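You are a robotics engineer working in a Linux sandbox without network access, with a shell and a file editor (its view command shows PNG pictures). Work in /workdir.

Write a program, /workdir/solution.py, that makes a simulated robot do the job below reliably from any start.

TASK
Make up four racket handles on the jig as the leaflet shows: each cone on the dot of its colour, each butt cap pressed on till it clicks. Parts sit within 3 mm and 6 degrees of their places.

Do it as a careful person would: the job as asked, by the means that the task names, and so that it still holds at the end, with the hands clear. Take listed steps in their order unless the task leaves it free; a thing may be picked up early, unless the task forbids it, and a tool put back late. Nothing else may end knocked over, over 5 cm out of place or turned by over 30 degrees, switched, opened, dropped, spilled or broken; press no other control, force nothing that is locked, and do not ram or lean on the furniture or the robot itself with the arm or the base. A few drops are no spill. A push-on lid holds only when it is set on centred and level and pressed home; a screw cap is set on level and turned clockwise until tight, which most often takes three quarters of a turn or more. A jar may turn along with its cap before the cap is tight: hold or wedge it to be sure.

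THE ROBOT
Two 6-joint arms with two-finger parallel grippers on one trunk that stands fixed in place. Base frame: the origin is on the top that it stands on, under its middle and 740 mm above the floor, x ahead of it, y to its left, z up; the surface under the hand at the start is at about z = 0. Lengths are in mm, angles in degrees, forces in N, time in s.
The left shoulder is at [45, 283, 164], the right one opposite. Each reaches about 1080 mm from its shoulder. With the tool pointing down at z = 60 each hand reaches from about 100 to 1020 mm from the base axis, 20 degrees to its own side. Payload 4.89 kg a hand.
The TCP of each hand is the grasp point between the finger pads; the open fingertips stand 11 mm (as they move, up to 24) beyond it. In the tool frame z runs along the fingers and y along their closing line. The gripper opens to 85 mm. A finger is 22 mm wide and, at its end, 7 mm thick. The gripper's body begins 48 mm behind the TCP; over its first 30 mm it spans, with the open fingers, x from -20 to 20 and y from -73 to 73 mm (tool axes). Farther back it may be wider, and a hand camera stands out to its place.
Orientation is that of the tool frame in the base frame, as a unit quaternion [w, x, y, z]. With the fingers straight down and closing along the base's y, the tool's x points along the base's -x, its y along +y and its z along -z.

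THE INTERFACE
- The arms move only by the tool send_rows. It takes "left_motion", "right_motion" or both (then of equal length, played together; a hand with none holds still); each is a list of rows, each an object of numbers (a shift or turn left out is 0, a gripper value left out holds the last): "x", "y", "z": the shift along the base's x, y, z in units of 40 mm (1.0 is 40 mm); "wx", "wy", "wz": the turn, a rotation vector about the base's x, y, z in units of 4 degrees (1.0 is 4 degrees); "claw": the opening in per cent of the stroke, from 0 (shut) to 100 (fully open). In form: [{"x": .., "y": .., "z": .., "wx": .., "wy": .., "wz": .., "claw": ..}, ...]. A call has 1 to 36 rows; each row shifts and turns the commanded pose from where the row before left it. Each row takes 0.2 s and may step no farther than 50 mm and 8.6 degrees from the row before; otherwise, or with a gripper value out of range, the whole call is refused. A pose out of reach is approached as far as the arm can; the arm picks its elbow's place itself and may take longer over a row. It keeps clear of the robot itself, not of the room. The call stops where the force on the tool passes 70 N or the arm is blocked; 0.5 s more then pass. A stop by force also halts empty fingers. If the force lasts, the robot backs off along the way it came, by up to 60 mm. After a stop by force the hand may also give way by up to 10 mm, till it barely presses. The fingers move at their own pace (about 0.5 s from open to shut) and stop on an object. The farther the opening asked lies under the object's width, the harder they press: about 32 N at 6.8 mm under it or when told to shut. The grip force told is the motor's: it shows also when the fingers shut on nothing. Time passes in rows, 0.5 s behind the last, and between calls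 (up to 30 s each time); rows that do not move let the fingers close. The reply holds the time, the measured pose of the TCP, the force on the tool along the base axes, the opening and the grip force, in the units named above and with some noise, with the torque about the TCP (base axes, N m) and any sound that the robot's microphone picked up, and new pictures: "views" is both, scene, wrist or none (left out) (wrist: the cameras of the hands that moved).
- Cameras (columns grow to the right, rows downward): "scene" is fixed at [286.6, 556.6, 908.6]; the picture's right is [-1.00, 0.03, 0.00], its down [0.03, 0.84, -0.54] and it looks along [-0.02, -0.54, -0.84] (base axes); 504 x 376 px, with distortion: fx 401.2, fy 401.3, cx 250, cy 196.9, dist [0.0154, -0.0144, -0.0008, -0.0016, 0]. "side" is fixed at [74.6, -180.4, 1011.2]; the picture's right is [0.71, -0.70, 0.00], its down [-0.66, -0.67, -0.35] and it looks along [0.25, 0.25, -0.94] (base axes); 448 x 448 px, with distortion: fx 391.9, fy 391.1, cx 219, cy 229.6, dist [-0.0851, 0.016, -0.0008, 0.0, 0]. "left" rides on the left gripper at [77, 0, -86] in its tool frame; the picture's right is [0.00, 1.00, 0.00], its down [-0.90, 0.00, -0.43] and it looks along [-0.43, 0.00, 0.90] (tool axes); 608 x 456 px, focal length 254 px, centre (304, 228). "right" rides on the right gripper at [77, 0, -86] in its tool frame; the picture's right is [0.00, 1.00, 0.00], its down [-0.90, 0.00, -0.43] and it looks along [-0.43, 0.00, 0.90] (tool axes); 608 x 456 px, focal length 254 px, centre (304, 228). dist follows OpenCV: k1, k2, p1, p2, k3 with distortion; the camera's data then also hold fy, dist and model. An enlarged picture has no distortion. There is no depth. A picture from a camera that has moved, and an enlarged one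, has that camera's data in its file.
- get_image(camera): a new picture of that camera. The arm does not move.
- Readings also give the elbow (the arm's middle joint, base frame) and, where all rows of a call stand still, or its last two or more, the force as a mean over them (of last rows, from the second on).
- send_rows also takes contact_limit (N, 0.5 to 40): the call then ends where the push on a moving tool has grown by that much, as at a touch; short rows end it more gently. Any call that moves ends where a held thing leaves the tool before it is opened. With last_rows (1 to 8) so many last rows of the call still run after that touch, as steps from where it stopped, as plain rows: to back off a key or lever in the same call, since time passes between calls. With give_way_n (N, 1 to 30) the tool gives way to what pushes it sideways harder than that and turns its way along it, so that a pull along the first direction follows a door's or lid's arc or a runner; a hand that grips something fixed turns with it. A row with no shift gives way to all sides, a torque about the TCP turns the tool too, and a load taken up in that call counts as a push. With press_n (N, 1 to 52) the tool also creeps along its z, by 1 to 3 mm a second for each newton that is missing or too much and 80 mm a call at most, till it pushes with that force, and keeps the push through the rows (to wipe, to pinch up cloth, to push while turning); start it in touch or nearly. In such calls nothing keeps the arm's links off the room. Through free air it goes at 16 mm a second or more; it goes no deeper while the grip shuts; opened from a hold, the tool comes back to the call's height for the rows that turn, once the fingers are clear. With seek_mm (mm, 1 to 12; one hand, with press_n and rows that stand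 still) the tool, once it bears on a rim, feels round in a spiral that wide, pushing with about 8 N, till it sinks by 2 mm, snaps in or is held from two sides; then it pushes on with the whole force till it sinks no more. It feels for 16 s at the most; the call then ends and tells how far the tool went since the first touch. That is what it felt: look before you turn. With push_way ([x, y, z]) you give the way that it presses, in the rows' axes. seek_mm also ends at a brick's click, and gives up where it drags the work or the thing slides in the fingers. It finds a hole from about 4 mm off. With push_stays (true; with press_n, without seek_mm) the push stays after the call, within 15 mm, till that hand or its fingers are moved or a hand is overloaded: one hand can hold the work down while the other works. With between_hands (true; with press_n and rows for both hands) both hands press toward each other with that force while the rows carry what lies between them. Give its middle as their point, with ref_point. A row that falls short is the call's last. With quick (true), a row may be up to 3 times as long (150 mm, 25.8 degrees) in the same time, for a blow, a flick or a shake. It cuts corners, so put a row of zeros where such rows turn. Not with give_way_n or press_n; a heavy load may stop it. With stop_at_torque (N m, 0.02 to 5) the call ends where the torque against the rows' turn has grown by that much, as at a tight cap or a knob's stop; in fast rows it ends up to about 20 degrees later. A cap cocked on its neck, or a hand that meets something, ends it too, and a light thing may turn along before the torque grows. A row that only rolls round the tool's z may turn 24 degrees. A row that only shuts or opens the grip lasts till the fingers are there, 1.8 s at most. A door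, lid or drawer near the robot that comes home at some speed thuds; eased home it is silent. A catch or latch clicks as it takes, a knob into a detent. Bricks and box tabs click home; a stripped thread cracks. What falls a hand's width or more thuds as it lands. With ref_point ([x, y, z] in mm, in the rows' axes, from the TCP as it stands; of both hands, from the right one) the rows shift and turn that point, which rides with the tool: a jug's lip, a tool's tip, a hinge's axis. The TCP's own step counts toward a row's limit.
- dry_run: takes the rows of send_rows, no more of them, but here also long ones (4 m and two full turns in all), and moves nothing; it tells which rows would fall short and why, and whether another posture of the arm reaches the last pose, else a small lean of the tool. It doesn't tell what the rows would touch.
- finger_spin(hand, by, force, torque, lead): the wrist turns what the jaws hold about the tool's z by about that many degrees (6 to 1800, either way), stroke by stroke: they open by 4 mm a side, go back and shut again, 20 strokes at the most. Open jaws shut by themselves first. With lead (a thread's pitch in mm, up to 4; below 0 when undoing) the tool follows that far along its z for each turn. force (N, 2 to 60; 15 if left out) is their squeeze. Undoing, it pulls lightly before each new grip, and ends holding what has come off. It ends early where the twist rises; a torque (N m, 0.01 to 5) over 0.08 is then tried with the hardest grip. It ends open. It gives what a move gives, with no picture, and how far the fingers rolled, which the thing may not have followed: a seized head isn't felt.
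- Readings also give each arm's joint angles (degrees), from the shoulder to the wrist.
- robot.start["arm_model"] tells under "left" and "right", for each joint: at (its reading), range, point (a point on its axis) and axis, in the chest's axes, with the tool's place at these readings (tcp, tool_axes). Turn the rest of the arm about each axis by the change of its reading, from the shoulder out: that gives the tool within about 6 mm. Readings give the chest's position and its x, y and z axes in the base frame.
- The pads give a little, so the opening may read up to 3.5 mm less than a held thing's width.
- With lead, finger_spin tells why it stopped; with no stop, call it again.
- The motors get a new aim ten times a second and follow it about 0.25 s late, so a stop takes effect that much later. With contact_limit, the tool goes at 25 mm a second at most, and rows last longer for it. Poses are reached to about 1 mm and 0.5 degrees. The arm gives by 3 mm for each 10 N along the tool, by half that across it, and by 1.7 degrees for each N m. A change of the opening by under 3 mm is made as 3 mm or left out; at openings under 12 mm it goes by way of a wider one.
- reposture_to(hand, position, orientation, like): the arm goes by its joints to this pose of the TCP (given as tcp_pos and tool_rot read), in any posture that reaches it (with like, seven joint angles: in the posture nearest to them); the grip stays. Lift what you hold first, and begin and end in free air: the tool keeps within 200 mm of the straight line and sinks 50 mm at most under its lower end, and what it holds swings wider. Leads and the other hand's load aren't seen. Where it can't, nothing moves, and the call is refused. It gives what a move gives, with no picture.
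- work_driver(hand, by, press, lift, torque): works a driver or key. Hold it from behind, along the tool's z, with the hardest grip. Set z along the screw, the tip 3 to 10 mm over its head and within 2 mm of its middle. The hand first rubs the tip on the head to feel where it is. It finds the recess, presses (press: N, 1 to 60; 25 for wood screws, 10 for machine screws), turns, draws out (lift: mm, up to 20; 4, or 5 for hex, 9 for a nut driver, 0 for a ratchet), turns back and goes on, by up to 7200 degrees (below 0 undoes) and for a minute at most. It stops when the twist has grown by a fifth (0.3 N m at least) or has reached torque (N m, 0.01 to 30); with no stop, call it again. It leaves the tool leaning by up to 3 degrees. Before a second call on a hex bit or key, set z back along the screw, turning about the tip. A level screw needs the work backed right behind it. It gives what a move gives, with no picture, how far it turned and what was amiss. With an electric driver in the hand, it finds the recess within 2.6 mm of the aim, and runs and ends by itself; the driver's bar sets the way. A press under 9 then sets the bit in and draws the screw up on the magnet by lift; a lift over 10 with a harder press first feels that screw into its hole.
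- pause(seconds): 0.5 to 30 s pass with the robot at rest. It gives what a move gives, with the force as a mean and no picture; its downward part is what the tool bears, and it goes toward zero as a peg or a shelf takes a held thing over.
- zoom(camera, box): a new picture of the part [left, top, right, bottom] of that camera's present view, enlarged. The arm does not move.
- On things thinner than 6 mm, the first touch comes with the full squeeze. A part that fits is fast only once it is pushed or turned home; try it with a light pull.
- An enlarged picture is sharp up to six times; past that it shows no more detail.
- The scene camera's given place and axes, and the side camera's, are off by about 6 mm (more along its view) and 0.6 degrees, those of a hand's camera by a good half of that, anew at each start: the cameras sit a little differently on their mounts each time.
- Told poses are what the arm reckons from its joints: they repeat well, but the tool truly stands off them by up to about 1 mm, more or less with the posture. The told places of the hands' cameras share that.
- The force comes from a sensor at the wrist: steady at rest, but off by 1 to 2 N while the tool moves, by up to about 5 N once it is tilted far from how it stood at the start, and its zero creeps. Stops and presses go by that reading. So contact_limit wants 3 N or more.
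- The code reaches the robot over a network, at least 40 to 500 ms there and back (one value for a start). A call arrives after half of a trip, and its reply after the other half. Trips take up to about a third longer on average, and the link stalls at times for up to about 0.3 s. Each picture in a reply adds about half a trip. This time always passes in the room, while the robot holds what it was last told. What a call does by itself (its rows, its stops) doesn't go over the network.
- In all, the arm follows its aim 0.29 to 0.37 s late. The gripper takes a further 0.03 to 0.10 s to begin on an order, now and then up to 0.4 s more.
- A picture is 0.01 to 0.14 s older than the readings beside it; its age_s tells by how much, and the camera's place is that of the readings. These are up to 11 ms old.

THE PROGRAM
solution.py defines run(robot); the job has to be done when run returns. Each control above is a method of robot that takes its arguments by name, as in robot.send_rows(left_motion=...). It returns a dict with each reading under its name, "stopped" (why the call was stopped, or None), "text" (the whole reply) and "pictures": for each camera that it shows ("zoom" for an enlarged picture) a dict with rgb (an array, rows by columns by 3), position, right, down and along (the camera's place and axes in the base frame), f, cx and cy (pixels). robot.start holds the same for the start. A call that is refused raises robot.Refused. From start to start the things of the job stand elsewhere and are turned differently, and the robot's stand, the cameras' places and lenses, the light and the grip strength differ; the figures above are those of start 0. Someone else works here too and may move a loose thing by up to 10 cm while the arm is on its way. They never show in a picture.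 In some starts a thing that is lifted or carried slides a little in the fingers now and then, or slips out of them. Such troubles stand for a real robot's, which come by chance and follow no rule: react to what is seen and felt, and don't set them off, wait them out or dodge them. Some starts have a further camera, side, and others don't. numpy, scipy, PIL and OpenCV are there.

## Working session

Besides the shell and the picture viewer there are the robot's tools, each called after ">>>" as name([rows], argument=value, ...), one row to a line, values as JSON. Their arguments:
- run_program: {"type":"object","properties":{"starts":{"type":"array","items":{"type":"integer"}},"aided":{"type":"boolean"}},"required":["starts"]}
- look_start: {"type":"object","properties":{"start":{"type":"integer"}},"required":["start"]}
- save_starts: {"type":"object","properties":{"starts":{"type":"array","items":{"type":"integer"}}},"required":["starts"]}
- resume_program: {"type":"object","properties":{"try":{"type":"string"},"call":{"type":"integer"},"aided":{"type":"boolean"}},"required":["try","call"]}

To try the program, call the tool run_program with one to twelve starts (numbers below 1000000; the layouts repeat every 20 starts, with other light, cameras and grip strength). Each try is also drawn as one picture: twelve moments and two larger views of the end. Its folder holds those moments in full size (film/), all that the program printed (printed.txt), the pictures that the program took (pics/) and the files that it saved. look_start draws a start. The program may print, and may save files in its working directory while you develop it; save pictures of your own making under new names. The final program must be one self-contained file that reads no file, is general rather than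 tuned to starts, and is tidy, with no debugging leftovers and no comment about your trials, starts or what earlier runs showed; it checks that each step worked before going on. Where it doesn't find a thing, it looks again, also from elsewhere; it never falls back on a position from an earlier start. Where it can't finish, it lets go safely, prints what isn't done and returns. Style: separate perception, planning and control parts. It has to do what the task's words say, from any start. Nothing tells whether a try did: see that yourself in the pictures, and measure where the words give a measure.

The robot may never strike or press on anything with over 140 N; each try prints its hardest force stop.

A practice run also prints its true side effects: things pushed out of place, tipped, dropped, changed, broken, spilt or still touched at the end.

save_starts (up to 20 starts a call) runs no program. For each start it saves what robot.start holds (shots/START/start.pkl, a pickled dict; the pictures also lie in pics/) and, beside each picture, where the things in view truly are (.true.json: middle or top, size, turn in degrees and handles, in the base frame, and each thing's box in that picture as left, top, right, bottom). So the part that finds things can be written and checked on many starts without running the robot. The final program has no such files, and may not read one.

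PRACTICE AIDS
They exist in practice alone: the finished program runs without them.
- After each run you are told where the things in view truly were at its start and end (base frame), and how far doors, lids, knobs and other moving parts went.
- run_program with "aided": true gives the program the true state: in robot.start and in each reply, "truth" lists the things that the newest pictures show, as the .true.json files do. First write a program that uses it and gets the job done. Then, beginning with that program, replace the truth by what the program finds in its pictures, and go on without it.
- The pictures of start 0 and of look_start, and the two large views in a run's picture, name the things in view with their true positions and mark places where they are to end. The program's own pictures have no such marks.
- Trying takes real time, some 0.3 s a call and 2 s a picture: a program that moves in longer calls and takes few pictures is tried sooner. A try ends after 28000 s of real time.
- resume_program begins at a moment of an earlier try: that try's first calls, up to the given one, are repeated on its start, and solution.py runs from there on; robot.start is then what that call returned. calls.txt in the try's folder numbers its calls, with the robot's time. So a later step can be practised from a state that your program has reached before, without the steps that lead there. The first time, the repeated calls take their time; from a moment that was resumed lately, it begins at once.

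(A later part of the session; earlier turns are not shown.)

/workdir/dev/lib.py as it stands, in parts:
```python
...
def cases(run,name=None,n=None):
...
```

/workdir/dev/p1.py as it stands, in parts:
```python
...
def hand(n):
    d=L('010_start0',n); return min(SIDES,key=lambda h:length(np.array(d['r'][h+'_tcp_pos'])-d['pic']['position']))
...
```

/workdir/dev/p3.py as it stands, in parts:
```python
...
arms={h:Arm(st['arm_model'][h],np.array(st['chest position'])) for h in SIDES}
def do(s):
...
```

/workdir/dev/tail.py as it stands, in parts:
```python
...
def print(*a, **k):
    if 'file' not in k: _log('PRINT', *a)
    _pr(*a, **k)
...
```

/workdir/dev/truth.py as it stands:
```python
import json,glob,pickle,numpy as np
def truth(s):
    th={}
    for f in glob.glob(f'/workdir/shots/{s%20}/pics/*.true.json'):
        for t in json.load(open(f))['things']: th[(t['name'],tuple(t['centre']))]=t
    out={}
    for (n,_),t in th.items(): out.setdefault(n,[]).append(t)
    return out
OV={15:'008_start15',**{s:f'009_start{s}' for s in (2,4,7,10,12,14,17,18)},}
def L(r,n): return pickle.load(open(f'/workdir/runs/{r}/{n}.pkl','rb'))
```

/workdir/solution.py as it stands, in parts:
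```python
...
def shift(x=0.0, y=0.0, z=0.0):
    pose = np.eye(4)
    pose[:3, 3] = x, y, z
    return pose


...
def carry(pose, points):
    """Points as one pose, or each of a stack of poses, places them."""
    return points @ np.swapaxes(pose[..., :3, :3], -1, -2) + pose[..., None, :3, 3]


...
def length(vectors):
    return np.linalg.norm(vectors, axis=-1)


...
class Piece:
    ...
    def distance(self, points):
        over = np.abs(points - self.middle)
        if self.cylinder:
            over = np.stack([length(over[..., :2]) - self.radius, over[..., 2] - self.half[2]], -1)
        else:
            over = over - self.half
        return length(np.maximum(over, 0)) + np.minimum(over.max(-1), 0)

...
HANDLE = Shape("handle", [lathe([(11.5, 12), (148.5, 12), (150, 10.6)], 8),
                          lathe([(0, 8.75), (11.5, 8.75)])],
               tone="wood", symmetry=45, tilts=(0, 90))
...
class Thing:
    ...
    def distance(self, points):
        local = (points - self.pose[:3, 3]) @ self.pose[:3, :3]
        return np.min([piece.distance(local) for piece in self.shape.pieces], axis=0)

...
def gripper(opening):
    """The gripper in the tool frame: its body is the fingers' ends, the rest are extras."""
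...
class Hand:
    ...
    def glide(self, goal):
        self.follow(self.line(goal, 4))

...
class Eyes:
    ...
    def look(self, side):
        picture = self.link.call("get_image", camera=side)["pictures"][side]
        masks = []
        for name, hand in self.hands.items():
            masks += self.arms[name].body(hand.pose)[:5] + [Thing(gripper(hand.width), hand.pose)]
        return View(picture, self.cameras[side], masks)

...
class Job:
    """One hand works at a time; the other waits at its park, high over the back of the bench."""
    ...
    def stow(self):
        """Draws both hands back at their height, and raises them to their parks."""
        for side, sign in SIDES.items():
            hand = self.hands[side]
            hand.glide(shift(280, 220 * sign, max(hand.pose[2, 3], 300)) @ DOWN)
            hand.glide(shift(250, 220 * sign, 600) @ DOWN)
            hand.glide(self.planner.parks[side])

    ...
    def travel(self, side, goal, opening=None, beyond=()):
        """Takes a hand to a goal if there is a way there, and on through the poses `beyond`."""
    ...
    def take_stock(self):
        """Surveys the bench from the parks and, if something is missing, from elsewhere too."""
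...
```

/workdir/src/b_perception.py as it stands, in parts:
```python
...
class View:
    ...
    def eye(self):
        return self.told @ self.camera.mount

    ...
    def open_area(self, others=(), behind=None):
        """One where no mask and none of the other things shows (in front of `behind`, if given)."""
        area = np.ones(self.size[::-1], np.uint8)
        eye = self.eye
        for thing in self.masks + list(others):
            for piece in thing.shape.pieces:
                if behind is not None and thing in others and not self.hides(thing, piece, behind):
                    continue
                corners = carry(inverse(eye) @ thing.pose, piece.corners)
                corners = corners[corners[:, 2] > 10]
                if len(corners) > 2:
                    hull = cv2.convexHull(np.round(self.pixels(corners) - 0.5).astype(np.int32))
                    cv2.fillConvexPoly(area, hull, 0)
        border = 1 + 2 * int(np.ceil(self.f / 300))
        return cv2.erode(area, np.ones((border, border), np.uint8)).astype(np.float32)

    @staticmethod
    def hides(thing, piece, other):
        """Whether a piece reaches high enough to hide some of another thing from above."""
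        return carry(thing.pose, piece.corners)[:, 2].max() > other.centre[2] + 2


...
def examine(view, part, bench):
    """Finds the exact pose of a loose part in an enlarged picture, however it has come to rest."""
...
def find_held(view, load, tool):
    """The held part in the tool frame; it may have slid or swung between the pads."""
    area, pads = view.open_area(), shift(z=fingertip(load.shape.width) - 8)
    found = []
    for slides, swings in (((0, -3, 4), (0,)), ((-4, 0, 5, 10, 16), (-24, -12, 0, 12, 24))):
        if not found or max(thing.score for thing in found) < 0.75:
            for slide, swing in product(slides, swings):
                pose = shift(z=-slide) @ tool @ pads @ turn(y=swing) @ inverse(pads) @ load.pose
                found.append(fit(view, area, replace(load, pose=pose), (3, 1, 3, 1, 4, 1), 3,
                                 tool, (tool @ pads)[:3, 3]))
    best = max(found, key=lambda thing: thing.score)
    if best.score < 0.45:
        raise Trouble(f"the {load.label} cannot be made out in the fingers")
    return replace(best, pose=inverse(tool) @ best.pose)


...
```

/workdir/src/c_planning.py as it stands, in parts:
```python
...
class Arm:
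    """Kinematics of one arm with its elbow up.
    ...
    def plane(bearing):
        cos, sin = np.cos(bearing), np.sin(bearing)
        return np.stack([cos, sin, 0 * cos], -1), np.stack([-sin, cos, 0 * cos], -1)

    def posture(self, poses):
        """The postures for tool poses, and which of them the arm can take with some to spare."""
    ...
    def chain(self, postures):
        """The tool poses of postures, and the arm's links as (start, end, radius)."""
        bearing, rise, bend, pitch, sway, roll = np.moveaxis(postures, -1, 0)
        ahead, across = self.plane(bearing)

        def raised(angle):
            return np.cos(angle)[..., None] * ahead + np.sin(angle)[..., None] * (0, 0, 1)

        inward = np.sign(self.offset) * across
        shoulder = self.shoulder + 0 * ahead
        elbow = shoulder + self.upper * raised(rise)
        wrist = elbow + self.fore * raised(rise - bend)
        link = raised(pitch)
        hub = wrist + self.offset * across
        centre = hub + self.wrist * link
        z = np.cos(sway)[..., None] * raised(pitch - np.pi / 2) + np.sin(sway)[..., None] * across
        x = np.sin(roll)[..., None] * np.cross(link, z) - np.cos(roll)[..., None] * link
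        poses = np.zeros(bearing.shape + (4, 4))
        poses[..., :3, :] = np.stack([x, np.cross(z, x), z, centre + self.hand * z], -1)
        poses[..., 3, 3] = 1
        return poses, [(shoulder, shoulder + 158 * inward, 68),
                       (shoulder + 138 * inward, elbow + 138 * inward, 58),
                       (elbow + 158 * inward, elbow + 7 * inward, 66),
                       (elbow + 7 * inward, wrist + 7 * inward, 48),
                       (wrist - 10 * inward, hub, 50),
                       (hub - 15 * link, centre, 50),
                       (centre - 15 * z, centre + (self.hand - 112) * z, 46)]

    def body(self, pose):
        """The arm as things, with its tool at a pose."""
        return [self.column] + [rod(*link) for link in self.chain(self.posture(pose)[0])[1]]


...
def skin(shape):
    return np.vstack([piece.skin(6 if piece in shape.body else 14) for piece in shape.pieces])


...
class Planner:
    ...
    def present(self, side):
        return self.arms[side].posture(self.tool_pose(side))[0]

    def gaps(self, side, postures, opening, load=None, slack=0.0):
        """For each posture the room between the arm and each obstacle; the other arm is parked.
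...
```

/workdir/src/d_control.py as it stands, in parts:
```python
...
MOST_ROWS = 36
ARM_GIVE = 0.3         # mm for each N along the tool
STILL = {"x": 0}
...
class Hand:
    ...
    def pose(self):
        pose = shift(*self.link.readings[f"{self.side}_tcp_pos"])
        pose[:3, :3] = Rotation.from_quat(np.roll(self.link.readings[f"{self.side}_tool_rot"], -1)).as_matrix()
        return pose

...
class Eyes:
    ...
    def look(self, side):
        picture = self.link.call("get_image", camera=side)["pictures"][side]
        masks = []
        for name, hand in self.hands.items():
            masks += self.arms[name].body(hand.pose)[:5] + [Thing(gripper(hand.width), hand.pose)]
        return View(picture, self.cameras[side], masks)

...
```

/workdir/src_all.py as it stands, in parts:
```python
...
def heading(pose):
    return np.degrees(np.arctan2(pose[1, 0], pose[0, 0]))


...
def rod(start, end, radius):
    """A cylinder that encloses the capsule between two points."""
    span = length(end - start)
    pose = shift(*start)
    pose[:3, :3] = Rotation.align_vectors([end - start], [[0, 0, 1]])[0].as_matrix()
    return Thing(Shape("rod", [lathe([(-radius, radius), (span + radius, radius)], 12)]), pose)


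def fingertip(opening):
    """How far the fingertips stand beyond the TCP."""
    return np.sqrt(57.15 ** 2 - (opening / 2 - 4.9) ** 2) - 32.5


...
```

>>> run_program(starts=[34,18,7,12,19], aided=true)

```text
start 34: the program ran to its end; ended at 69 s after 42 calls; force stops 0; side effects: none; picture: runs/014_start34/film.png
truly, at the start (base frame, mm): handle jig middle [167.0, 50.0, 61.0], turned -109.0 degrees; handle cone middle [304.0, -249.0, 33.0], turned 9.0 degrees; wooden handle middle [194.0, 351.0, 83.0], turned 111.0 degrees; handle cone middle [280.0, -95.0, 10.0], turned -179.0 degrees; wooden handle middle [220.0, 284.0, 83.0], turned 111.0 degrees; handle cone middle [302.0, -201.0, 33.0], turned 4.0 degrees; wooden handle middle [268.0, 380.0, 83.0], turned 111.0 degrees; handle cone middle [251.0, -192.0, 33.0], turned -87.0 degrees; wooden handle middle [294.0, 313.0, 83.0], turned 111.0 degrees; butt cap middle [352.0, -173.0, 16.0], turned -59.0 degrees; butt cap middle [152.0, -231.0, 16.0], turned 90.0 degrees; butt cap middle [227.0, -135.0, 16.0], turned 31.0 degrees; butt cap middle [205.0, -217.0, 16.0], turned -99.0 degrees; handle leaflet middle [500.0, 51.0, 133.0], turned -90.0 degrees; cone board middle [250.0, -195.0, 17.0], turned -90.0 degrees; handle board middle [244.0, 332.0, 22.0], turned -69.0 degrees
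truly, at the end (base frame, mm): handle jig middle [167.0, 50.0, 61.0], turned -109.0 degrees; handle cone middle [304.0, -249.0, 33.0], turned 9.0 degrees; wooden handle middle [194.0, 351.0, 83.0], turned 112.0 degrees; handle cone middle [280.0, -95.0, 10.0], turned -179.0 degrees; wooden handle middle [220.0, 284.0, 83.0], turned 111.0 degrees; handle cone middle [302.0, -201.0, 33.0], turned 4.0 degrees; wooden handle middle [268.0, 380.0, 83.0], turned 111.0 degrees; handle cone middle [251.0, -192.0, 33.0], turned -87.0 degrees; wooden handle middle [294.0, 313.0, 83.0], turned 111.0 degrees; butt cap middle [352.0, -173.0, 16.0], turned -59.0 degrees; butt cap middle [152.0, -231.0, 16.0], turned 90.0 degrees; butt cap middle [227.0, -135.0, 16.0], turned 31.0 degrees; butt cap middle [205.0, -217.0, 16.0], turned -99.0 degrees; handle leaflet middle [500.0, 51.0, 133.0], turned -90.0 degrees; handle board middle [244.0, 332.0, 22.0], turned -69.0 degrees; unwinder leaflet middle [529.0, -365.0, 813.0], turned -90.0 degrees
rise 150 bear 23.5 handle [194. 351.   0.] -> [194. 352.   1.] ahead 95 inward 117 F [-0.3, -0.7, 0.6]
rise 138 bear 23.6 handle [194. 351.   0.] -> [194. 351.   1.] ahead 95 inward 117 F [-0.2, -0.3, 0.1]
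rise 125 wall at 11
rise 112 wall at -2

start 18: the program ran to its end; ended at 62 s after 37 calls; force stops 0; side effects: none; picture: runs/014_start18/film.png
truly, at the start (base frame, mm): handle jig middle [160.0, -25.0, 61.0], turned -90.0 degrees; handle cone middle [288.0, -248.0, 33.0], turned 156.0 degrees; wooden handle middle [190.0, 281.0, 83.0], turned 90.0 degrees; handle cone middle [287.0, -350.0, 33.0], turned 34.0 degrees; wooden handle middle [190.0, 209.0, 83.0], turned 90.0 degrees; handle cone middle [342.0, -349.0, 33.0], turned -161.0 degrees; wooden handle middle [270.0, 281.0, 83.0], turned 90.0 degrees; handle cone middle [226.0, -195.0, 25.0], turned 108.0 degrees; wooden handle middle [270.0, 209.0, 83.0], turned 90.0 degrees; butt cap middle [199.0, -369.0, 16.0], turned -3.0 degrees; butt cap middle [101.0, -236.0, 8.0], turned -87.0 degrees; butt cap middle [302.0, -198.0, 8.0], turned -154.0 degrees; butt cap middle [213.0, -297.0, 16.0], turned -103.0 degrees; handle leaflet middle [507.0, -47.0, 133.0], turned -89.0 degrees; red t-shirt middle [267.0, -594.0, 32.0], its own corners (two of the hem, then the upper outer ends) [[346.0, -590.0, 1.0], [274.0, -598.0, 1.0], [218.0, -496.0, 1.0], [322.0, -671.0, 1.0]], the middle of its top edge [183.0, -572.0, 5.0], 21% lying open; handle board middle [230.0, 245.0, 22.0], turned -90.0 degrees
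truly, at the end (base frame, mm): handle jig middle [160.0, -25.0, 61.0], turned -90.0 degrees; handle cone middle [288.0, -248.0, 33.0], turned 156.0 degrees; wooden handle middle [190.0, 281.0, 83.0], turned 90.0 degrees; handle cone middle [287.0, -350.0, 33.0], turned 34.0 degrees; wooden handle middle [190.0, 209.0, 83.0], turned 90.0 degrees; handle cone middle [342.0, -349.0, 33.0], turned -161.0 degrees; wooden handle middle [270.0, 281.0, 83.0], turned 90.0 degrees; handle cone middle [226.0, -195.0, 25.0], turned 108.0 degrees; wooden handle middle [270.0, 209.0, 83.0], turned 90.0 degrees; butt cap middle [199.0, -369.0, 16.0], turned -3.0 degrees; butt cap middle [101.0, -236.0, 8.0], turned -87.0 degrees; butt cap middle [302.0, -198.0, 8.0], turned -154.0 degrees; butt cap middle [213.0, -297.0, 16.0], turned -103.0 degrees; handle board middle [230.0, 245.0, 22.0], turned -90.0 degrees; handle leaflet middle [507.0, -47.0, 133.0], turned -89.0 degrees; towel middle [255.0, 529.0, 22.0], its own corners [[164.0, 512.0, 4.0], [218.0, 578.0, 4.0], [204.0, 614.0, 13.0], [384.0, 438.0, 10.0]], 25% lying open
rise 150 bear 14.3 handle [190. 281.   0.] -> [191. 282.   1.] ahead 92 inward 167 F [-0.2, -0.8, 0.0]
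rise 138 bear 14.2 handle [190. 281.   0.] -> [191. 281.   1.] ahead 92 inward 167 F [-0.2, -0.2, -0.2]
rise 125 wall at 6
rise 112 wall at 1

start 7: the program ran to its end; ended at 78 s after 43 calls; force stops 0; side effects: none; picture: runs/014_start7/film.png
truly, at the start (base frame, mm): handle jig middle [151.0, 44.0, 61.0], turned -100.0 degrees; handle cone middle [210.0, -147.0, 25.0], turned -19.0 degrees; wooden handle middle [204.0, 330.0, 83.0], turned 86.0 degrees; handle cone middle [276.0, -223.0, 33.0], turned -56.0 degrees; wooden handle middle [198.0, 258.0, 83.0], turned 86.0 degrees; handle cone middle [306.0, -285.0, 33.0], turned 56.0 degrees; wooden handle middle [283.0, 324.0, 83.0], turned 86.0 degrees; handle cone middle [320.0, -160.0, 25.0], turned 154.0 degrees; wooden handle middle [278.0, 252.0, 83.0], turned 86.0 degrees; butt cap middle [152.0, -209.0, 16.0], turned 90.0 degrees; butt cap middle [157.0, -361.0, 8.0], turned -133.0 degrees; butt cap middle [200.0, -229.0, 16.0], turned 168.0 degrees; butt cap middle [207.0, -281.0, 16.0], turned 90.0 degrees; handle leaflet middle [519.0, 17.0, 133.0], turned -88.0 degrees; cone board middle [250.0, -245.0, 17.0], turned -90.0 degrees; red t-shirt middle [267.0, -544.0, 32.0], its own corners (two of the hem, then the upper outer ends) [[346.0, -540.0, 1.0], [274.0, -548.0, 1.0], [218.0, -446.0, 1.0], [322.0, -621.0, 1.0]], the middle of its top edge [183.0, -522.0, 5.0], 21% lying open
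truly, at the end (base frame, mm): handle jig middle [151.0, 44.0, 61.0], turned -100.0 degrees; handle cone middle [210.0, -147.0, 25.0], turned -19.0 degrees; wooden handle middle [204.0, 330.0, 83.0], turned 86.0 degrees; handle cone middle [276.0, -223.0, 33.0], turned -56.0 degrees; wooden handle middle [198.0, 259.0, 83.0], turned 85.0 degrees; handle cone middle [306.0, -285.0, 33.0], turned 56.0 degrees; wooden handle middle [283.0, 324.0, 83.0], turned 86.0 degrees; handle cone middle [320.0, -160.0, 25.0], turned 154.0 degrees; wooden handle middle [278.0, 252.0, 83.0], turned 86.0 degrees; butt cap middle [152.0, -209.0, 16.0], turned 90.0 degrees; butt cap middle [157.0, -361.0, 8.0], turned -133.0 degrees; butt cap middle [200.0, -229.0, 16.0], turned 168.0 degrees; butt cap middle [207.0, -281.0, 16.0], turned 90.0 degrees; handle board middle [241.0, 291.0, 22.0], turned -94.0 degrees; handle leaflet middle [519.0, 17.0, 133.0], turned -88.0 degrees
rise 150 bear 20.7 handle [198. 258.   0.] -> [199. 259.   1.] ahead 72 inward 200 F [-0.8, 0.3, -0.7]
rise 138 bear 20.4 handle [198. 259.   0.] -> [198. 258.   0.] ahead 73 inward 199 F [-0.4, 0.0, -0.9]
rise 125 wall at 9
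rise 112 wall at 2

start 12: the program ran to its end; ended at 125 s after 72 calls; force stops 0; side effects: none; picture: runs/014_start12/film.png
truly, at the start (base frame, mm): handle jig middle [147.0, 156.0, 61.0], turned 173.0 degrees; handle cone middle [313.0, -296.0, 33.0], turned -153.0 degrees; wooden handle middle [234.0, 337.0, 83.0], turned 95.0 degrees; handle cone middle [336.0, -149.0, 25.0], turned 152.0 degrees; wooden handle middle [234.0, 265.0, 83.0], turned 102.0 degrees; handle cone middle [400.0, -242.0, 33.0], turned 46.0 degrees; wooden handle middle [315.0, 336.0, 83.0], turned 93.0 degrees; handle cone middle [337.0, -233.0, 33.0], turned -94.0 degrees; wooden handle middle [314.0, 265.0, 83.0], turned 88.0 degrees; butt cap middle [244.0, -330.0, 12.0], turned -174.0 degrees; butt cap middle [207.0, -227.0, 16.0], turned 12.0 degrees; butt cap middle [262.0, -165.0, 14.0], turned -89.0 degrees; butt cap middle [398.0, -185.0, 16.0], turned 89.0 degrees; handle leaflet middle [568.0, -38.0, 133.0], turned -90.0 degrees; cone board middle [300.0, -245.0, 17.0], turned -90.0 degrees; red t-shirt middle [317.0, -544.0, 32.0], its own corners (two of the hem, then the upper outer ends) [[396.0, -540.0, 1.0], [324.0, -548.0, 1.0], [268.0, -446.0, 1.0], [372.0, -621.0, 1.0]], the middle of its top edge [233.0, -522.0, 5.0], 21% lying open
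truly, at the end (base frame, mm): handle jig middle [147.0, 156.0, 61.0], turned 173.0 degrees; handle cone middle [313.0, -296.0, 33.0], turned -153.0 degrees; wooden handle middle [234.0, 337.0, 83.0], turned 96.0 degrees; handle cone middle [336.0, -149.0, 25.0], turned 152.0 degrees; wooden handle middle [234.0, 265.0, 83.0], turned 102.0 degrees; handle cone middle [400.0, -242.0, 33.0], turned 46.0 degrees; wooden handle middle [315.0, 336.0, 83.0], turned 93.0 degrees; handle cone middle [337.0, -233.0, 33.0], turned -94.0 degrees; wooden handle middle [314.0, 265.0, 83.0], turned 88.0 degrees; butt cap middle [244.0, -330.0, 12.0], turned -174.0 degrees; butt cap middle [207.0, -227.0, 16.0], turned 12.0 degrees; butt cap middle [262.0, -165.0, 14.0], turned -89.0 degrees; butt cap middle [398.0, -185.0, 16.0], turned 89.0 degrees; handle board middle [274.0, 301.0, 22.0], turned -91.0 degrees; handle leaflet middle [568.0, -38.0, 133.0], turned -90.0 degrees
rise 150 bear 36.2 handle [234. 337.   0.] -> [235. 338.   0.] ahead 92 inward 170 F [-0.4, -0.5, -0.2]
rise 138 bear 37.2 handle [234. 337.   0.] -> [235. 338.   1.] ahead 89 inward 171 F [-0.6, -0.4, -0.1]
rise 125 bear 36.8 handle [234. 337.   0.] -> [235. 337.   0.] ahead 90 inward 171 F [-0.3, -0.1, -0.4]
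rise 112 wall at 9

start 19: the program ran to its end; ended at 66 s after 40 calls; force stops 0; side effects: none; picture: runs/014_start19/film.png
truly, at the start (base frame, mm): handle jig middle [160.0, -25.0, 61.0], turned -90.0 degrees; handle cone middle [319.0, -223.0, 33.0], turned 134.0 degrees; wooden handle middle [206.0, 279.0, 83.0], turned 91.0 degrees; handle cone middle [237.0, -332.0, 33.0], turned 0.0 degrees; wooden handle middle [207.0, 207.0, 83.0], turned 91.0 degrees; handle cone middle [340.0, -284.0, 33.0], turned -173.0 degrees; wooden handle middle [286.0, 281.0, 83.0], turned 91.0 degrees; handle cone middle [271.0, -287.0, 33.0], turned 89.0 degrees; wooden handle middle [287.0, 209.0, 83.0], turned 91.0 degrees; butt cap middle [141.0, -240.0, 16.0], turned -136.0 degrees; butt cap middle [338.0, -379.0, 13.0], turned 153.0 degrees; butt cap middle [231.0, -211.0, 13.0], turned -37.0 degrees; butt cap middle [196.0, -273.0, 16.0], turned 107.0 degrees; handle leaflet middle [512.0, -60.0, 133.0], turned -93.0 degrees; red t-shirt middle [267.0, -594.0, 32.0], its own corners (two of the hem, then the upper outer ends) [[346.0, -590.0, 1.0], [274.0, -598.0, 1.0], [218.0, -496.0, 1.0], [322.0, -671.0, 1.0]], the middle of its top edge [183.0, -572.0, 5.0], 21% lying open; handle board middle [246.0, 244.0, 22.0], turned -89.0 degrees
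truly, at the end (base frame, mm): handle jig middle [160.0, -25.0, 61.0], turned -90.0 degrees; handle cone middle [319.0, -223.0, 33.0], turned 134.0 degrees; wooden handle middle [206.0, 279.0, 83.0], turned 91.0 degrees; handle cone middle [237.0, -332.0, 33.0], turned 0.0 degrees; wooden handle middle [207.0, 207.0, 83.0], turned 91.0 degrees; handle cone middle [340.0, -284.0, 33.0], turned -173.0 degrees; wooden handle middle [286.0, 281.0, 83.0], turned 91.0 degrees; handle cone middle [271.0, -287.0, 33.0], turned 89.0 degrees; wooden handle middle [287.0, 209.0, 83.0], turned 91.0 degrees; butt cap middle [141.0, -240.0, 16.0], turned -136.0 degrees; butt cap middle [338.0, -379.0, 13.0], turned 153.0 degrees; butt cap middle [231.0, -211.0, 13.0], turned -37.0 degrees; butt cap middle [196.0, -273.0, 16.0], turned 107.0 degrees; handle board middle [246.0, 244.0, 22.0], turned -89.0 degrees; handle leaflet middle [512.0, -60.0, 133.0], turned -93.0 degrees; towel middle [255.0, 529.0, 22.0], its own corners [[164.0, 512.0, 4.0], [218.0, 578.0, 4.0], [204.0, 614.0, 13.0], [384.0, 438.0, 10.0]], 25% lying open
rise 150 bear 21.6 handle [206. 279.   0.] -> [206. 280.   0.] ahead 84 inward 185 F [-0.9, 0.1, -0.1]
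rise 138 bear 22.4 handle [206. 279.   0.] -> [207. 280.   1.] ahead 81 inward 186 F [-0.5, -0.5, -0.3]
rise 125 wall at 5
rise 112 wall at 5
```

```bash
cd /workdir && python - <<'E'
p='src/c_planning.py'; s=open(p).read()
s=s.replace("""[(shoulder, shoulder + 158 * inward, 68),
                       (shoulder + 138 * inward, elbow + 138 * inward, 58),""","""[(shoulder, shoulder + 138 * inward, 84),
                       (shoulder + 138 * inward, elbow + 138 * inward, 84),""")
open(p,'w').write(s)
E
cat > dev/probe_tail.py <<'E'

_chain = Arm.chain
FAT = [0]
def _fat(self, p):
    t, l = _chain(self, p)
    return t, [(a, b, r + (FAT[0] if i > 1 else 0)) for i, (a, b, r) in enumerate(l)]
Arm.chain = _fat
def linkgaps(arm, ps, thing):
    out = []
    for a, b, r in _chain(arm, ps)[1]:
        pts = a[:, None] + np.linspace(0, 1, 30)[:, None] * (b - a)[:, None]
        out.append(thing.distance(pts).min(1) - r)
    return np.stack(out, 1)
def run(robot):
    job = Job(robot); job.stow(); job.take_stock(); pl = job.planner
    def truth():
        t = job.link.readings['truth']; t = t['things'] if isinstance(t, dict) else t
        return np.array([[*k['centre'][:2], k['tilt']] for k in t if k['name'] == 'wooden handle'], float)
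    job.eyes.look('left')
    rng = np.random.default_rng(int(truth().sum()))
    side = 'left'; hand, arm = job.hands[side], pl.arms[side]
    for L in (3, 3, 4, 4, 5, 5, 6, 6):
        h0 = truth()
        job.bench.loose = [t for t in job.bench.loose if t.shape is not HANDLE]
        H = [Thing(HANDLE, shift(x, y, 8)) for x, y, _ in h0]
        ps = np.radians(rng.uniform((-70, 20, 60, -30, -70, -120), (20, 110, 150, 130, 70, 120), (60000, 6)))
        ps = ps[arm.chain(ps)[1][4][0][:, 2] < 300]
        G = np.stack([linkgaps(arm, ps, h) for h in H], 1)
        g = G.min(1); rest = np.delete(g, L, 1).min(1)
        ok = (np.abs(g[:, L]) < 4) & (rest > (6 if L == 3 else 14))
        done = False
        for i in np.flatnonzero(ok)[:400]:
            k = G[i, :, L].argmin(); a, b, r = (np.array(v) for v in _chain(arm, ps[i])[1][L])
            pts = a + np.linspace(0, 1, 30)[:, None] * (b - a); j = H[k].distance(pts).argmin(); c = pts[j]
            if c[2] > 158 + 0.5 * r: continue
            way = (c - H[k].centre) * (1, 1, 0); way /= length(way)
            tool = arm.chain(ps[i])[0]
            track_ = np.array([shift(*way * d) @ tool for d in np.arange(56, -16, -2.0)])
            q, fine = arm.posture(track_)
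            if not fine.all() or np.abs(q[28] - ps[i]).max() > .01: continue
            FAT[0] = 30
            if pl.gaps(side, q[::4], 85).min() < 12: continue
            hp = carry(track_[::4], skin(gripper(85)))
            if min(h.distance(hp).min() for h in H) < 15: continue
            job.bench.loose += H
            try: got = pl.gaps(side, q[:1], 85).min() > 8 and job.travel(side, track_[0], 85, track_[1:])
            finally: job.bench.loose = job.bench.loose[:-4]
            if not got: continue
            if np.abs(truth() - h0).max() >= 1: print('touched on the way', truth() - h0)
            h1 = truth()
            for t in track_[1:]:
                hand.glide(t)
                if np.abs(truth() - h1).max() >= 1: break
            now = pl.present(side)
            print('link', L, 'at', round(j / 29, 2), 'z', round(c[2]), 'touched' if np.abs(truth() - h1).max() >= 1 else 'NO TOUCH', 'gaps', np.min([linkgaps(arm, now[None], h)[0] for h in H], 0).round(0).tolist(), 'posture', np.degrees(now).round().tolist(), 'way', (np.array([*arm.plane(now[0])]) @ way).round(1).tolist())
            hand.glide(track_[0]); done = True
            break
        if not done: print('link', L, 'none of', ok.sum())
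E
cat src/*.py dev/probe_tail.py > solution.py
```

```text
(no output)
```

>>> run_program(starts=[15,10], aided=true)

```text
start 15: the program ran to its end; ended at 192 s after 93 calls; force stops 0; side effects: none; picture: runs/015_start15/film.png
truly, at the start (base frame, mm): handle jig middle [318.0, -114.0, 61.0], turned 26.0 degrees; handle cone middle [387.0, -247.0, 25.0], turned 176.0 degrees; wooden handle middle [362.0, 235.0, 83.0], turned 84.0 degrees; handle cone middle [466.0, -286.0, 33.0], turned 75.0 degrees; wooden handle middle [355.0, 163.0, 83.0], turned 84.0 degrees; handle cone middle [491.0, -345.0, 33.0], turned 87.0 degrees; wooden handle middle [442.0, 227.0, 83.0], turned 84.0 degrees; handle cone middle [406.0, -359.0, 33.0], turned -67.0 degrees; wooden handle middle [435.0, 155.0, 83.0], turned 84.0 degrees; butt cap middle [302.0, -309.0, 16.0], turned 90.0 degrees; butt cap middle [369.0, -433.0, 12.0], turned 55.0 degrees; butt cap middle [353.0, -335.0, 16.0], turned 68.0 degrees; butt cap middle [357.0, -381.0, 16.0], turned 90.0 degrees; red t-shirt middle [417.0, -644.0, 32.0], its own corners (two of the hem, then the upper outer ends) [[496.0, -640.0, 1.0], [424.0, -648.0, 1.0], [368.0, -546.0, 1.0], [472.0, -721.0, 1.0]], the middle of its top edge [333.0, -622.0, 5.0], 21% lying open; handle leaflet middle [661.0, -106.0, 133.0], turned -90.0 degrees; handle board middle [398.0, 195.0, 22.0], turned -96.0 degrees
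truly, at the end (base frame, mm): handle jig middle [318.0, -114.0, 61.0], turned 26.0 degrees; handle cone middle [387.0, -247.0, 25.0], turned 176.0 degrees; wooden handle middle [362.0, 235.0, 83.0], turned 84.0 degrees; handle cone middle [466.0, -286.0, 33.0], turned 75.0 degrees; wooden handle middle [355.0, 163.0, 83.0], turned 84.0 degrees; handle cone middle [491.0, -345.0, 33.0], turned 87.0 degrees; wooden handle middle [442.0, 227.0, 83.0], turned 84.0 degrees; handle cone middle [406.0, -359.0, 33.0], turned -67.0 degrees; wooden handle middle [435.0, 155.0, 83.0], turned 84.0 degrees; butt cap middle [302.0, -309.0, 16.0], turned 90.0 degrees; butt cap middle [369.0, -433.0, 12.0], turned 55.0 degrees; butt cap middle [353.0, -335.0, 16.0], turned 68.0 degrees; butt cap middle [357.0, -381.0, 16.0], turned 90.0 degrees; handle board middle [398.0, 195.0, 22.0], turned -96.0 degrees; towel middle [405.0, 479.0, 22.0], its own corners [[314.0, 462.0, 4.0], [368.0, 528.0, 4.0], [354.0, 564.0, 13.0], [534.0, 388.0, 10.0]], 25% lying open; handle leaflet middle [661.0, -106.0, 133.0], turned -90.0 degrees
link 3 none of 248
link 3 none of 251
link 4 at 0.0 z 162 touched gaps [257.0, 269.0, 344.0, 11.0, -4.0, 85.0, 112.0] posture [-40.0, 62.0, 136.0, 73.0, -32.0, -53.0] way [-0.7, -0.7]
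link 4 at 0.45 z 138 touched gaps [253.0, 216.0, 316.0, 11.0, -9.0, 11.0, 42.0] posture [-23.0, 58.0, 138.0, 96.0, 28.0, 106.0] way [-1.0, 0.0]
link 5 none of 30
link 5 none of 23
link 6 none of 164
link 6 none of 163

start 10: the program ran to its end; ended at 151 s after 86 calls; force stops 0; side effects: none; picture: runs/015_start10/film.png
truly, at the start (base frame, mm): handle jig middle [282.0, 54.0, 61.0], turned -123.0 degrees; handle cone middle [454.0, -175.0, 33.0], turned 133.0 degrees; wooden handle middle [344.0, 375.0, 83.0], turned 93.0 degrees; handle cone middle [372.0, -201.0, 33.0], turned -7.0 degrees; wooden handle middle [347.0, 303.0, 83.0], turned 45.0 degrees; handle cone middle [483.0, -245.0, 33.0], turned -152.0 degrees; wooden handle middle [424.0, 379.0, 83.0], turned 91.0 degrees; handle cone middle [408.0, -159.0, 33.0], turned 90.0 degrees; wooden handle middle [427.0, 307.0, 83.0], turned 87.0 degrees; butt cap middle [311.0, -134.0, 16.0], turned -162.0 degrees; butt cap middle [325.0, -281.0, 12.0], turned 85.0 degrees; butt cap middle [362.0, -121.0, 16.0], turned 170.0 degrees; butt cap middle [417.0, -114.0, 13.0], turned -92.0 degrees; handle leaflet middle [649.0, 87.0, 133.0], turned -91.0 degrees; cone board middle [400.0, -195.0, 17.0], turned -90.0 degrees; handle board middle [386.0, 341.0, 22.0], turned -87.0 degrees
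truly, at the end (base frame, mm): handle jig middle [282.0, 54.0, 61.0], turned -123.0 degrees; handle cone middle [454.0, -175.0, 33.0], turned 133.0 degrees; wooden handle middle [344.0, 375.0, 83.0], turned 93.0 degrees; handle cone middle [372.0, -201.0, 33.0], turned -7.0 degrees; wooden handle middle [347.0, 303.0, 83.0], turned 45.0 degrees; handle cone middle [483.0, -245.0, 33.0], turned -152.0 degrees; wooden handle middle [424.0, 379.0, 83.0], turned 91.0 degrees; handle cone middle [408.0, -159.0, 33.0], turned 90.0 degrees; wooden handle middle [427.0, 307.0, 83.0], turned 87.0 degrees; butt cap middle [311.0, -134.0, 16.0], turned -162.0 degrees; butt cap middle [325.0, -281.0, 12.0], turned 85.0 degrees; butt cap middle [362.0, -121.0, 16.0], turned 170.0 degrees; butt cap middle [417.0, -114.0, 13.0], turned -92.0 degrees; cone board middle [400.0, -195.0, 17.0], turned -90.0 degrees
link 3 none of 209
link 3 none of 217
link 4 at 0.0 z 175 touched gaps [191.0, 246.0, 352.0, 12.0, -4.0, 130.0, 105.0] posture [-33.0, 66.0, 141.0, 92.0, 51.0, 70.0] way [-0.4, -0.9]
link 4 at 0.0 z 162 touched gaps [191.0, 239.0, 339.0, 11.0, -4.0, 126.0, 152.0] posture [-32.0, 64.0, 142.0, 103.0, -69.0, 83.0] way [-0.7, -0.7]
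link 5 none of 18
link 5 none of 14
link 6 none of 40
link 6 none of 39
```

```bash
cd /workdir && cat > dev/sub.py <<'E'
def sub(path, pairs):
    s = open(path).read()
    for old, new in pairs:
        assert s.count(old) == 1, (s.count(old), old)
        s = s.replace(old, new)
    open(path, 'w').write(s)
E
python - <<'E'
import sys; sys.path.insert(0,'dev')
from sub import sub
sub('src/c_planning.py',[
("""[(shoulder, shoulder + 138 * inward, 84),
                       (shoulder + 138 * inward, elbow + 138 * inward, 84),
                       (elbow + 158 * inward, elbow + 7 * inward, 66),
                       (elbow + 7 * inward, wrist + 7 * inward, 48),""",
"""[(shoulder, shoulder + 138 * inward, 72),
                       (shoulder + 138 * inward, elbow + 138 * inward, 84),
                       (elbow + 138 * inward, elbow + 7 * inward, 72),
                       (elbow + 7 * inward, wrist + 7 * inward, 56),"""),
('''    def body(self, pose):
        """The arm as things, with its tool at a pose."""
        return [self.column] + [rod(*link) for link in self.chain(self.posture(pose)[0])[1]]''',
'''    def body(self, pose, thickest=np.inf):
        """The arm as things, with its tool at a pose."""
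        links = self.chain(self.posture(pose)[0])[1]
        return [self.column] + [rod(start, end, min(radius, thickest)) for start, end, radius in links]'''),
])
sub('src/d_control.py',[
("ARM_GIVE = 0.3         # mm for each N along the tool","ARM_GIVE = 0.5         # mm for each N along the tool"),
("self.arms[name].body(hand.pose)[:5]","self.arms[name].body(hand.pose, 66)[:5]"),
])
sub('src/b_perception.py',[
('''        for thing in self.masks + list(others):
            for piece in thing.shape.pieces:
                if behind is not None and thing in others and not self.hides(thing, piece, behind):
                    continue
''','''        masks = [mask for mask in self.masks if behind is None or self.screens(mask, behind)]
        for thing in masks + list(others):
            for piece in thing.shape.pieces:
                if behind is not None and thing in others and not self.hides(thing, piece, behind):
                    continue
'''),
('''    @staticmethod
    def hides(''','''    def screens(self, mask, thing):
        """Whether a mask lies at the lines of sight to a thing."""
        corners = carry(thing.pose, np.vstack([piece.skin(40) for piece in thing.shape.body]))
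        return mask.distance(np.linspace(self.eye[:3, 3], corners, 30)).min() < 12

    @staticmethod
    def hides('''),
("    area, pads = view.open_area(), shift(z=fingertip(load.shape.width) - 8)\n",
 "    area = view.open_area(behind=replace(load, pose=tool @ load.pose))\n    pads = shift(z=fingertip(load.shape.width) - 8)\n"),
])
E
cat > dev/r1.py <<'E'
from lib import *
for n in (247,267):
    for name,k,(view,part,bench),truth in cases('013_start34','examine',n):
        examine(view,part,bench); print(part.centre,part.score,heading(part.pose),[ (k['centre'],k['yaw']) for k in truth if k['name']=='wooden handle' and k['centre'][1]>300])
E
python dev/r1.py
python - <<'E'
import sys; sys.path.insert(0,'/workdir/dev')
from p3 import *
for s in (7,15):
    b=do(s)[0]; t=truth(s); print([(c.shape.name,c.pose[:3,3],heading(c.pose),c.shape.size) for c in b.clutter]); print({k:v[0]['centre'] for k,v in t.items() if len(v)==1})
for s in range(20):
    t=truth(s); print(s,{k[:8]:v[0]['centre'][:2] for k,v in t.items() if k in('towel','red t-shirt','handle leaflet','cone board','handle board')},[len(t.get(k,[])) for k in ('handle cone','wooden handle','butt cap')])
E
```

```text
[196.03 362.54  83.  ] 0.6194690265486725 -31.561265611810974 [([195.0, 363.0, 83.0], 103.0)]
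[195.31 362.89  83.  ] 0.6872037914691943 12.174662344724839 [([195.0, 363.0, 83.0], 103.0)]
== 7 10.4 [ -60. -654.] [642. 708.] ['yellow', 'blue', 'red', 'green'] [('leaflet', array([420.,  21.])), ('heap', array([ 268.57, -550.04])), ('heap', array([270., 582.]))] leaf 423.0 17.0
   12 jig 0.98 e2; cone board 0.94 e2 h0; handle board 0.87 ?; yellow 1.00 e3; blue 1.00 e2; red 0.98 e4; green 1.00 e2; handle 0.97 e1; handle 0.94 e2; handle 0.93 e1; handle 0.92 e0; cap 1.00 e2; cap 1.00 e2; cap 0.99 e1; cap 0.98 e2
[('leaflet', array([420.,  21.,   0.]), np.float64(0.0), array([330., 450., 150.])), ('heap', array([ 268.57, -550.04,    0.  ]), np.float64(36.02737808227539), array([105.57, 178.36,  90.  ])), ('heap', array([270., 582.,   0.]), np.float64(90.0), array([128., 140.,  90.]))]
{'handle jig': [151.0, 44.0, 61.0], 'handle leaflet': [519.0, 17.0, 133.0], 'cone board': [250.0, -245.0, 17.0], 'red t-shirt': [267.0, -544.0, 32.0]}
== 15 10.4 [ -54. -750.] [786. 600.] ['green', 'red', 'blue', 'yellow'] [('leaflet', array([ 570., -111.])), ('heap', array([426., 471.])), ('heap', array([ 425.7 , -652.31]))] leaf 565.0 -106.0
   12 jig 0.97 e4; cone board 0.95 ?; handle board 0.95 e2; green 1.00 e5; red 1.00 e5; blue 1.00 e5; yellow 1.00 e5; handle 0.96 e4; handle 0.96 e2; handle 0.95 e3; handle 0.93 e2; cap 0.96 e5; cap 0.94 e5; cap 0.92 e6; cap 0.90 e5 T18/18
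[('leaflet', array([ 570., -111.,    0.]), np.float64(0.0), array([330., 450., 150.])), ('heap', array([426., 471.,   0.]), np.float64(90.0), array([122., 140.,  90.])), ('heap', array([ 425.7 , -652.31,    0.  ]), np.float64(32.0053825378418), array([ 92.29, 185.78,  90.  ]))]
{'handle jig': [318.0, -114.0, 61.0], 'red t-shirt': [417.0, -644.0, 32.0], 'handle leaflet': [661.0, -106.0, 133.0], 'handle board': [398.0, 195.0, 22.0]}
0 {'handle l': [607.0, 71.0], 'cone boa': [351.0, -200.0], 'red t-sh': [367.0, -494.0]} [4, 4, 4]
1 {'handle l': [510.0, 88.0], 'cone boa': [250.0, -195.0], 'red t-sh': [267.0, -494.0]} [4, 4, 4]
2 {'handle l': [561.0, 75.0], 'handle b': [280.0, 395.0], 'cone boa': [300.0, -145.0]} [4, 4, 4]
3 {'handle l': [549.0, 138.0], 'handle b': [280.0, 395.0], 'cone boa': [300.0, -145.0]} [4, 4, 4]
4 {'handle l': [513.0, 81.0], 'cone boa': [250.0, -145.0], 'handle b': [244.0, 391.0]} [4, 4, 4]
5 {'handle l': [565.0, 105.0], 'cone boa': [300.0, -145.0], 'handle b': [280.0, 395.0]} [4, 4, 4]
6 {} [0, 0, 0]
7 {'handle l': [519.0, 17.0], 'cone boa': [250.0, -245.0], 'red t-sh': [267.0, -544.0]} [4, 4, 4]
8 {'handle l': [570.0, 141.0], 'cone boa': [303.0, -150.0], 'handle b': [280.0, 395.0]} [4, 4, 4]
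9 {'handle l': [510.0, 72.0], 'handle b': [256.0, 340.0], 'cone boa': [250.0, -195.0]} [4, 4, 4]
10 {'handle l': [649.0, 87.0], 'cone boa': [400.0, -195.0], 'handle b': [386.0, 341.0]} [4, 4, 4]
11 {'handle l': [560.0, 59.0], 'cone boa': [300.0, -195.0], 'red t-sh': [317.0, -494.0]} [4, 4, 4]
12 {'handle l': [568.0, -38.0], 'cone boa': [300.0, -245.0], 'red t-sh': [317.0, -544.0]} [4, 4, 4]
13 {'handle l': [562.0, -4.0], 'cone boa': [300.0, -195.0], 'handle b': [332.0, 344.0]} [4, 4, 4]
14 {'handle l': [500.0, 51.0], 'cone boa': [250.0, -195.0], 'red t-sh': [267.0, -494.0]} [4, 4, 4]
15 {'red t-sh': [417.0, -644.0], 'handle l': [661.0, -106.0], 'handle b': [398.0, 195.0]} [4, 4, 4]
16 {'handle b': [380.0, 395.0], 'handle l': [654.0, 149.0], 'cone boa': [400.0, -145.0]} [4, 4, 4]
17 {'handle l': [564.0, 145.0], 'cone boa': [300.0, -95.0], 'handle b': [280.0, 445.0]} [4, 4, 4]
18 {'handle l': [507.0, -47.0], 'red t-sh': [267.0, -594.0], 'handle b': [230.0, 245.0]} [4, 4, 4]
19 {'handle l': [512.0, -60.0], 'red t-sh': [267.0, -594.0], 'handle b': [246.0, 244.0]} [4, 4, 4]
```

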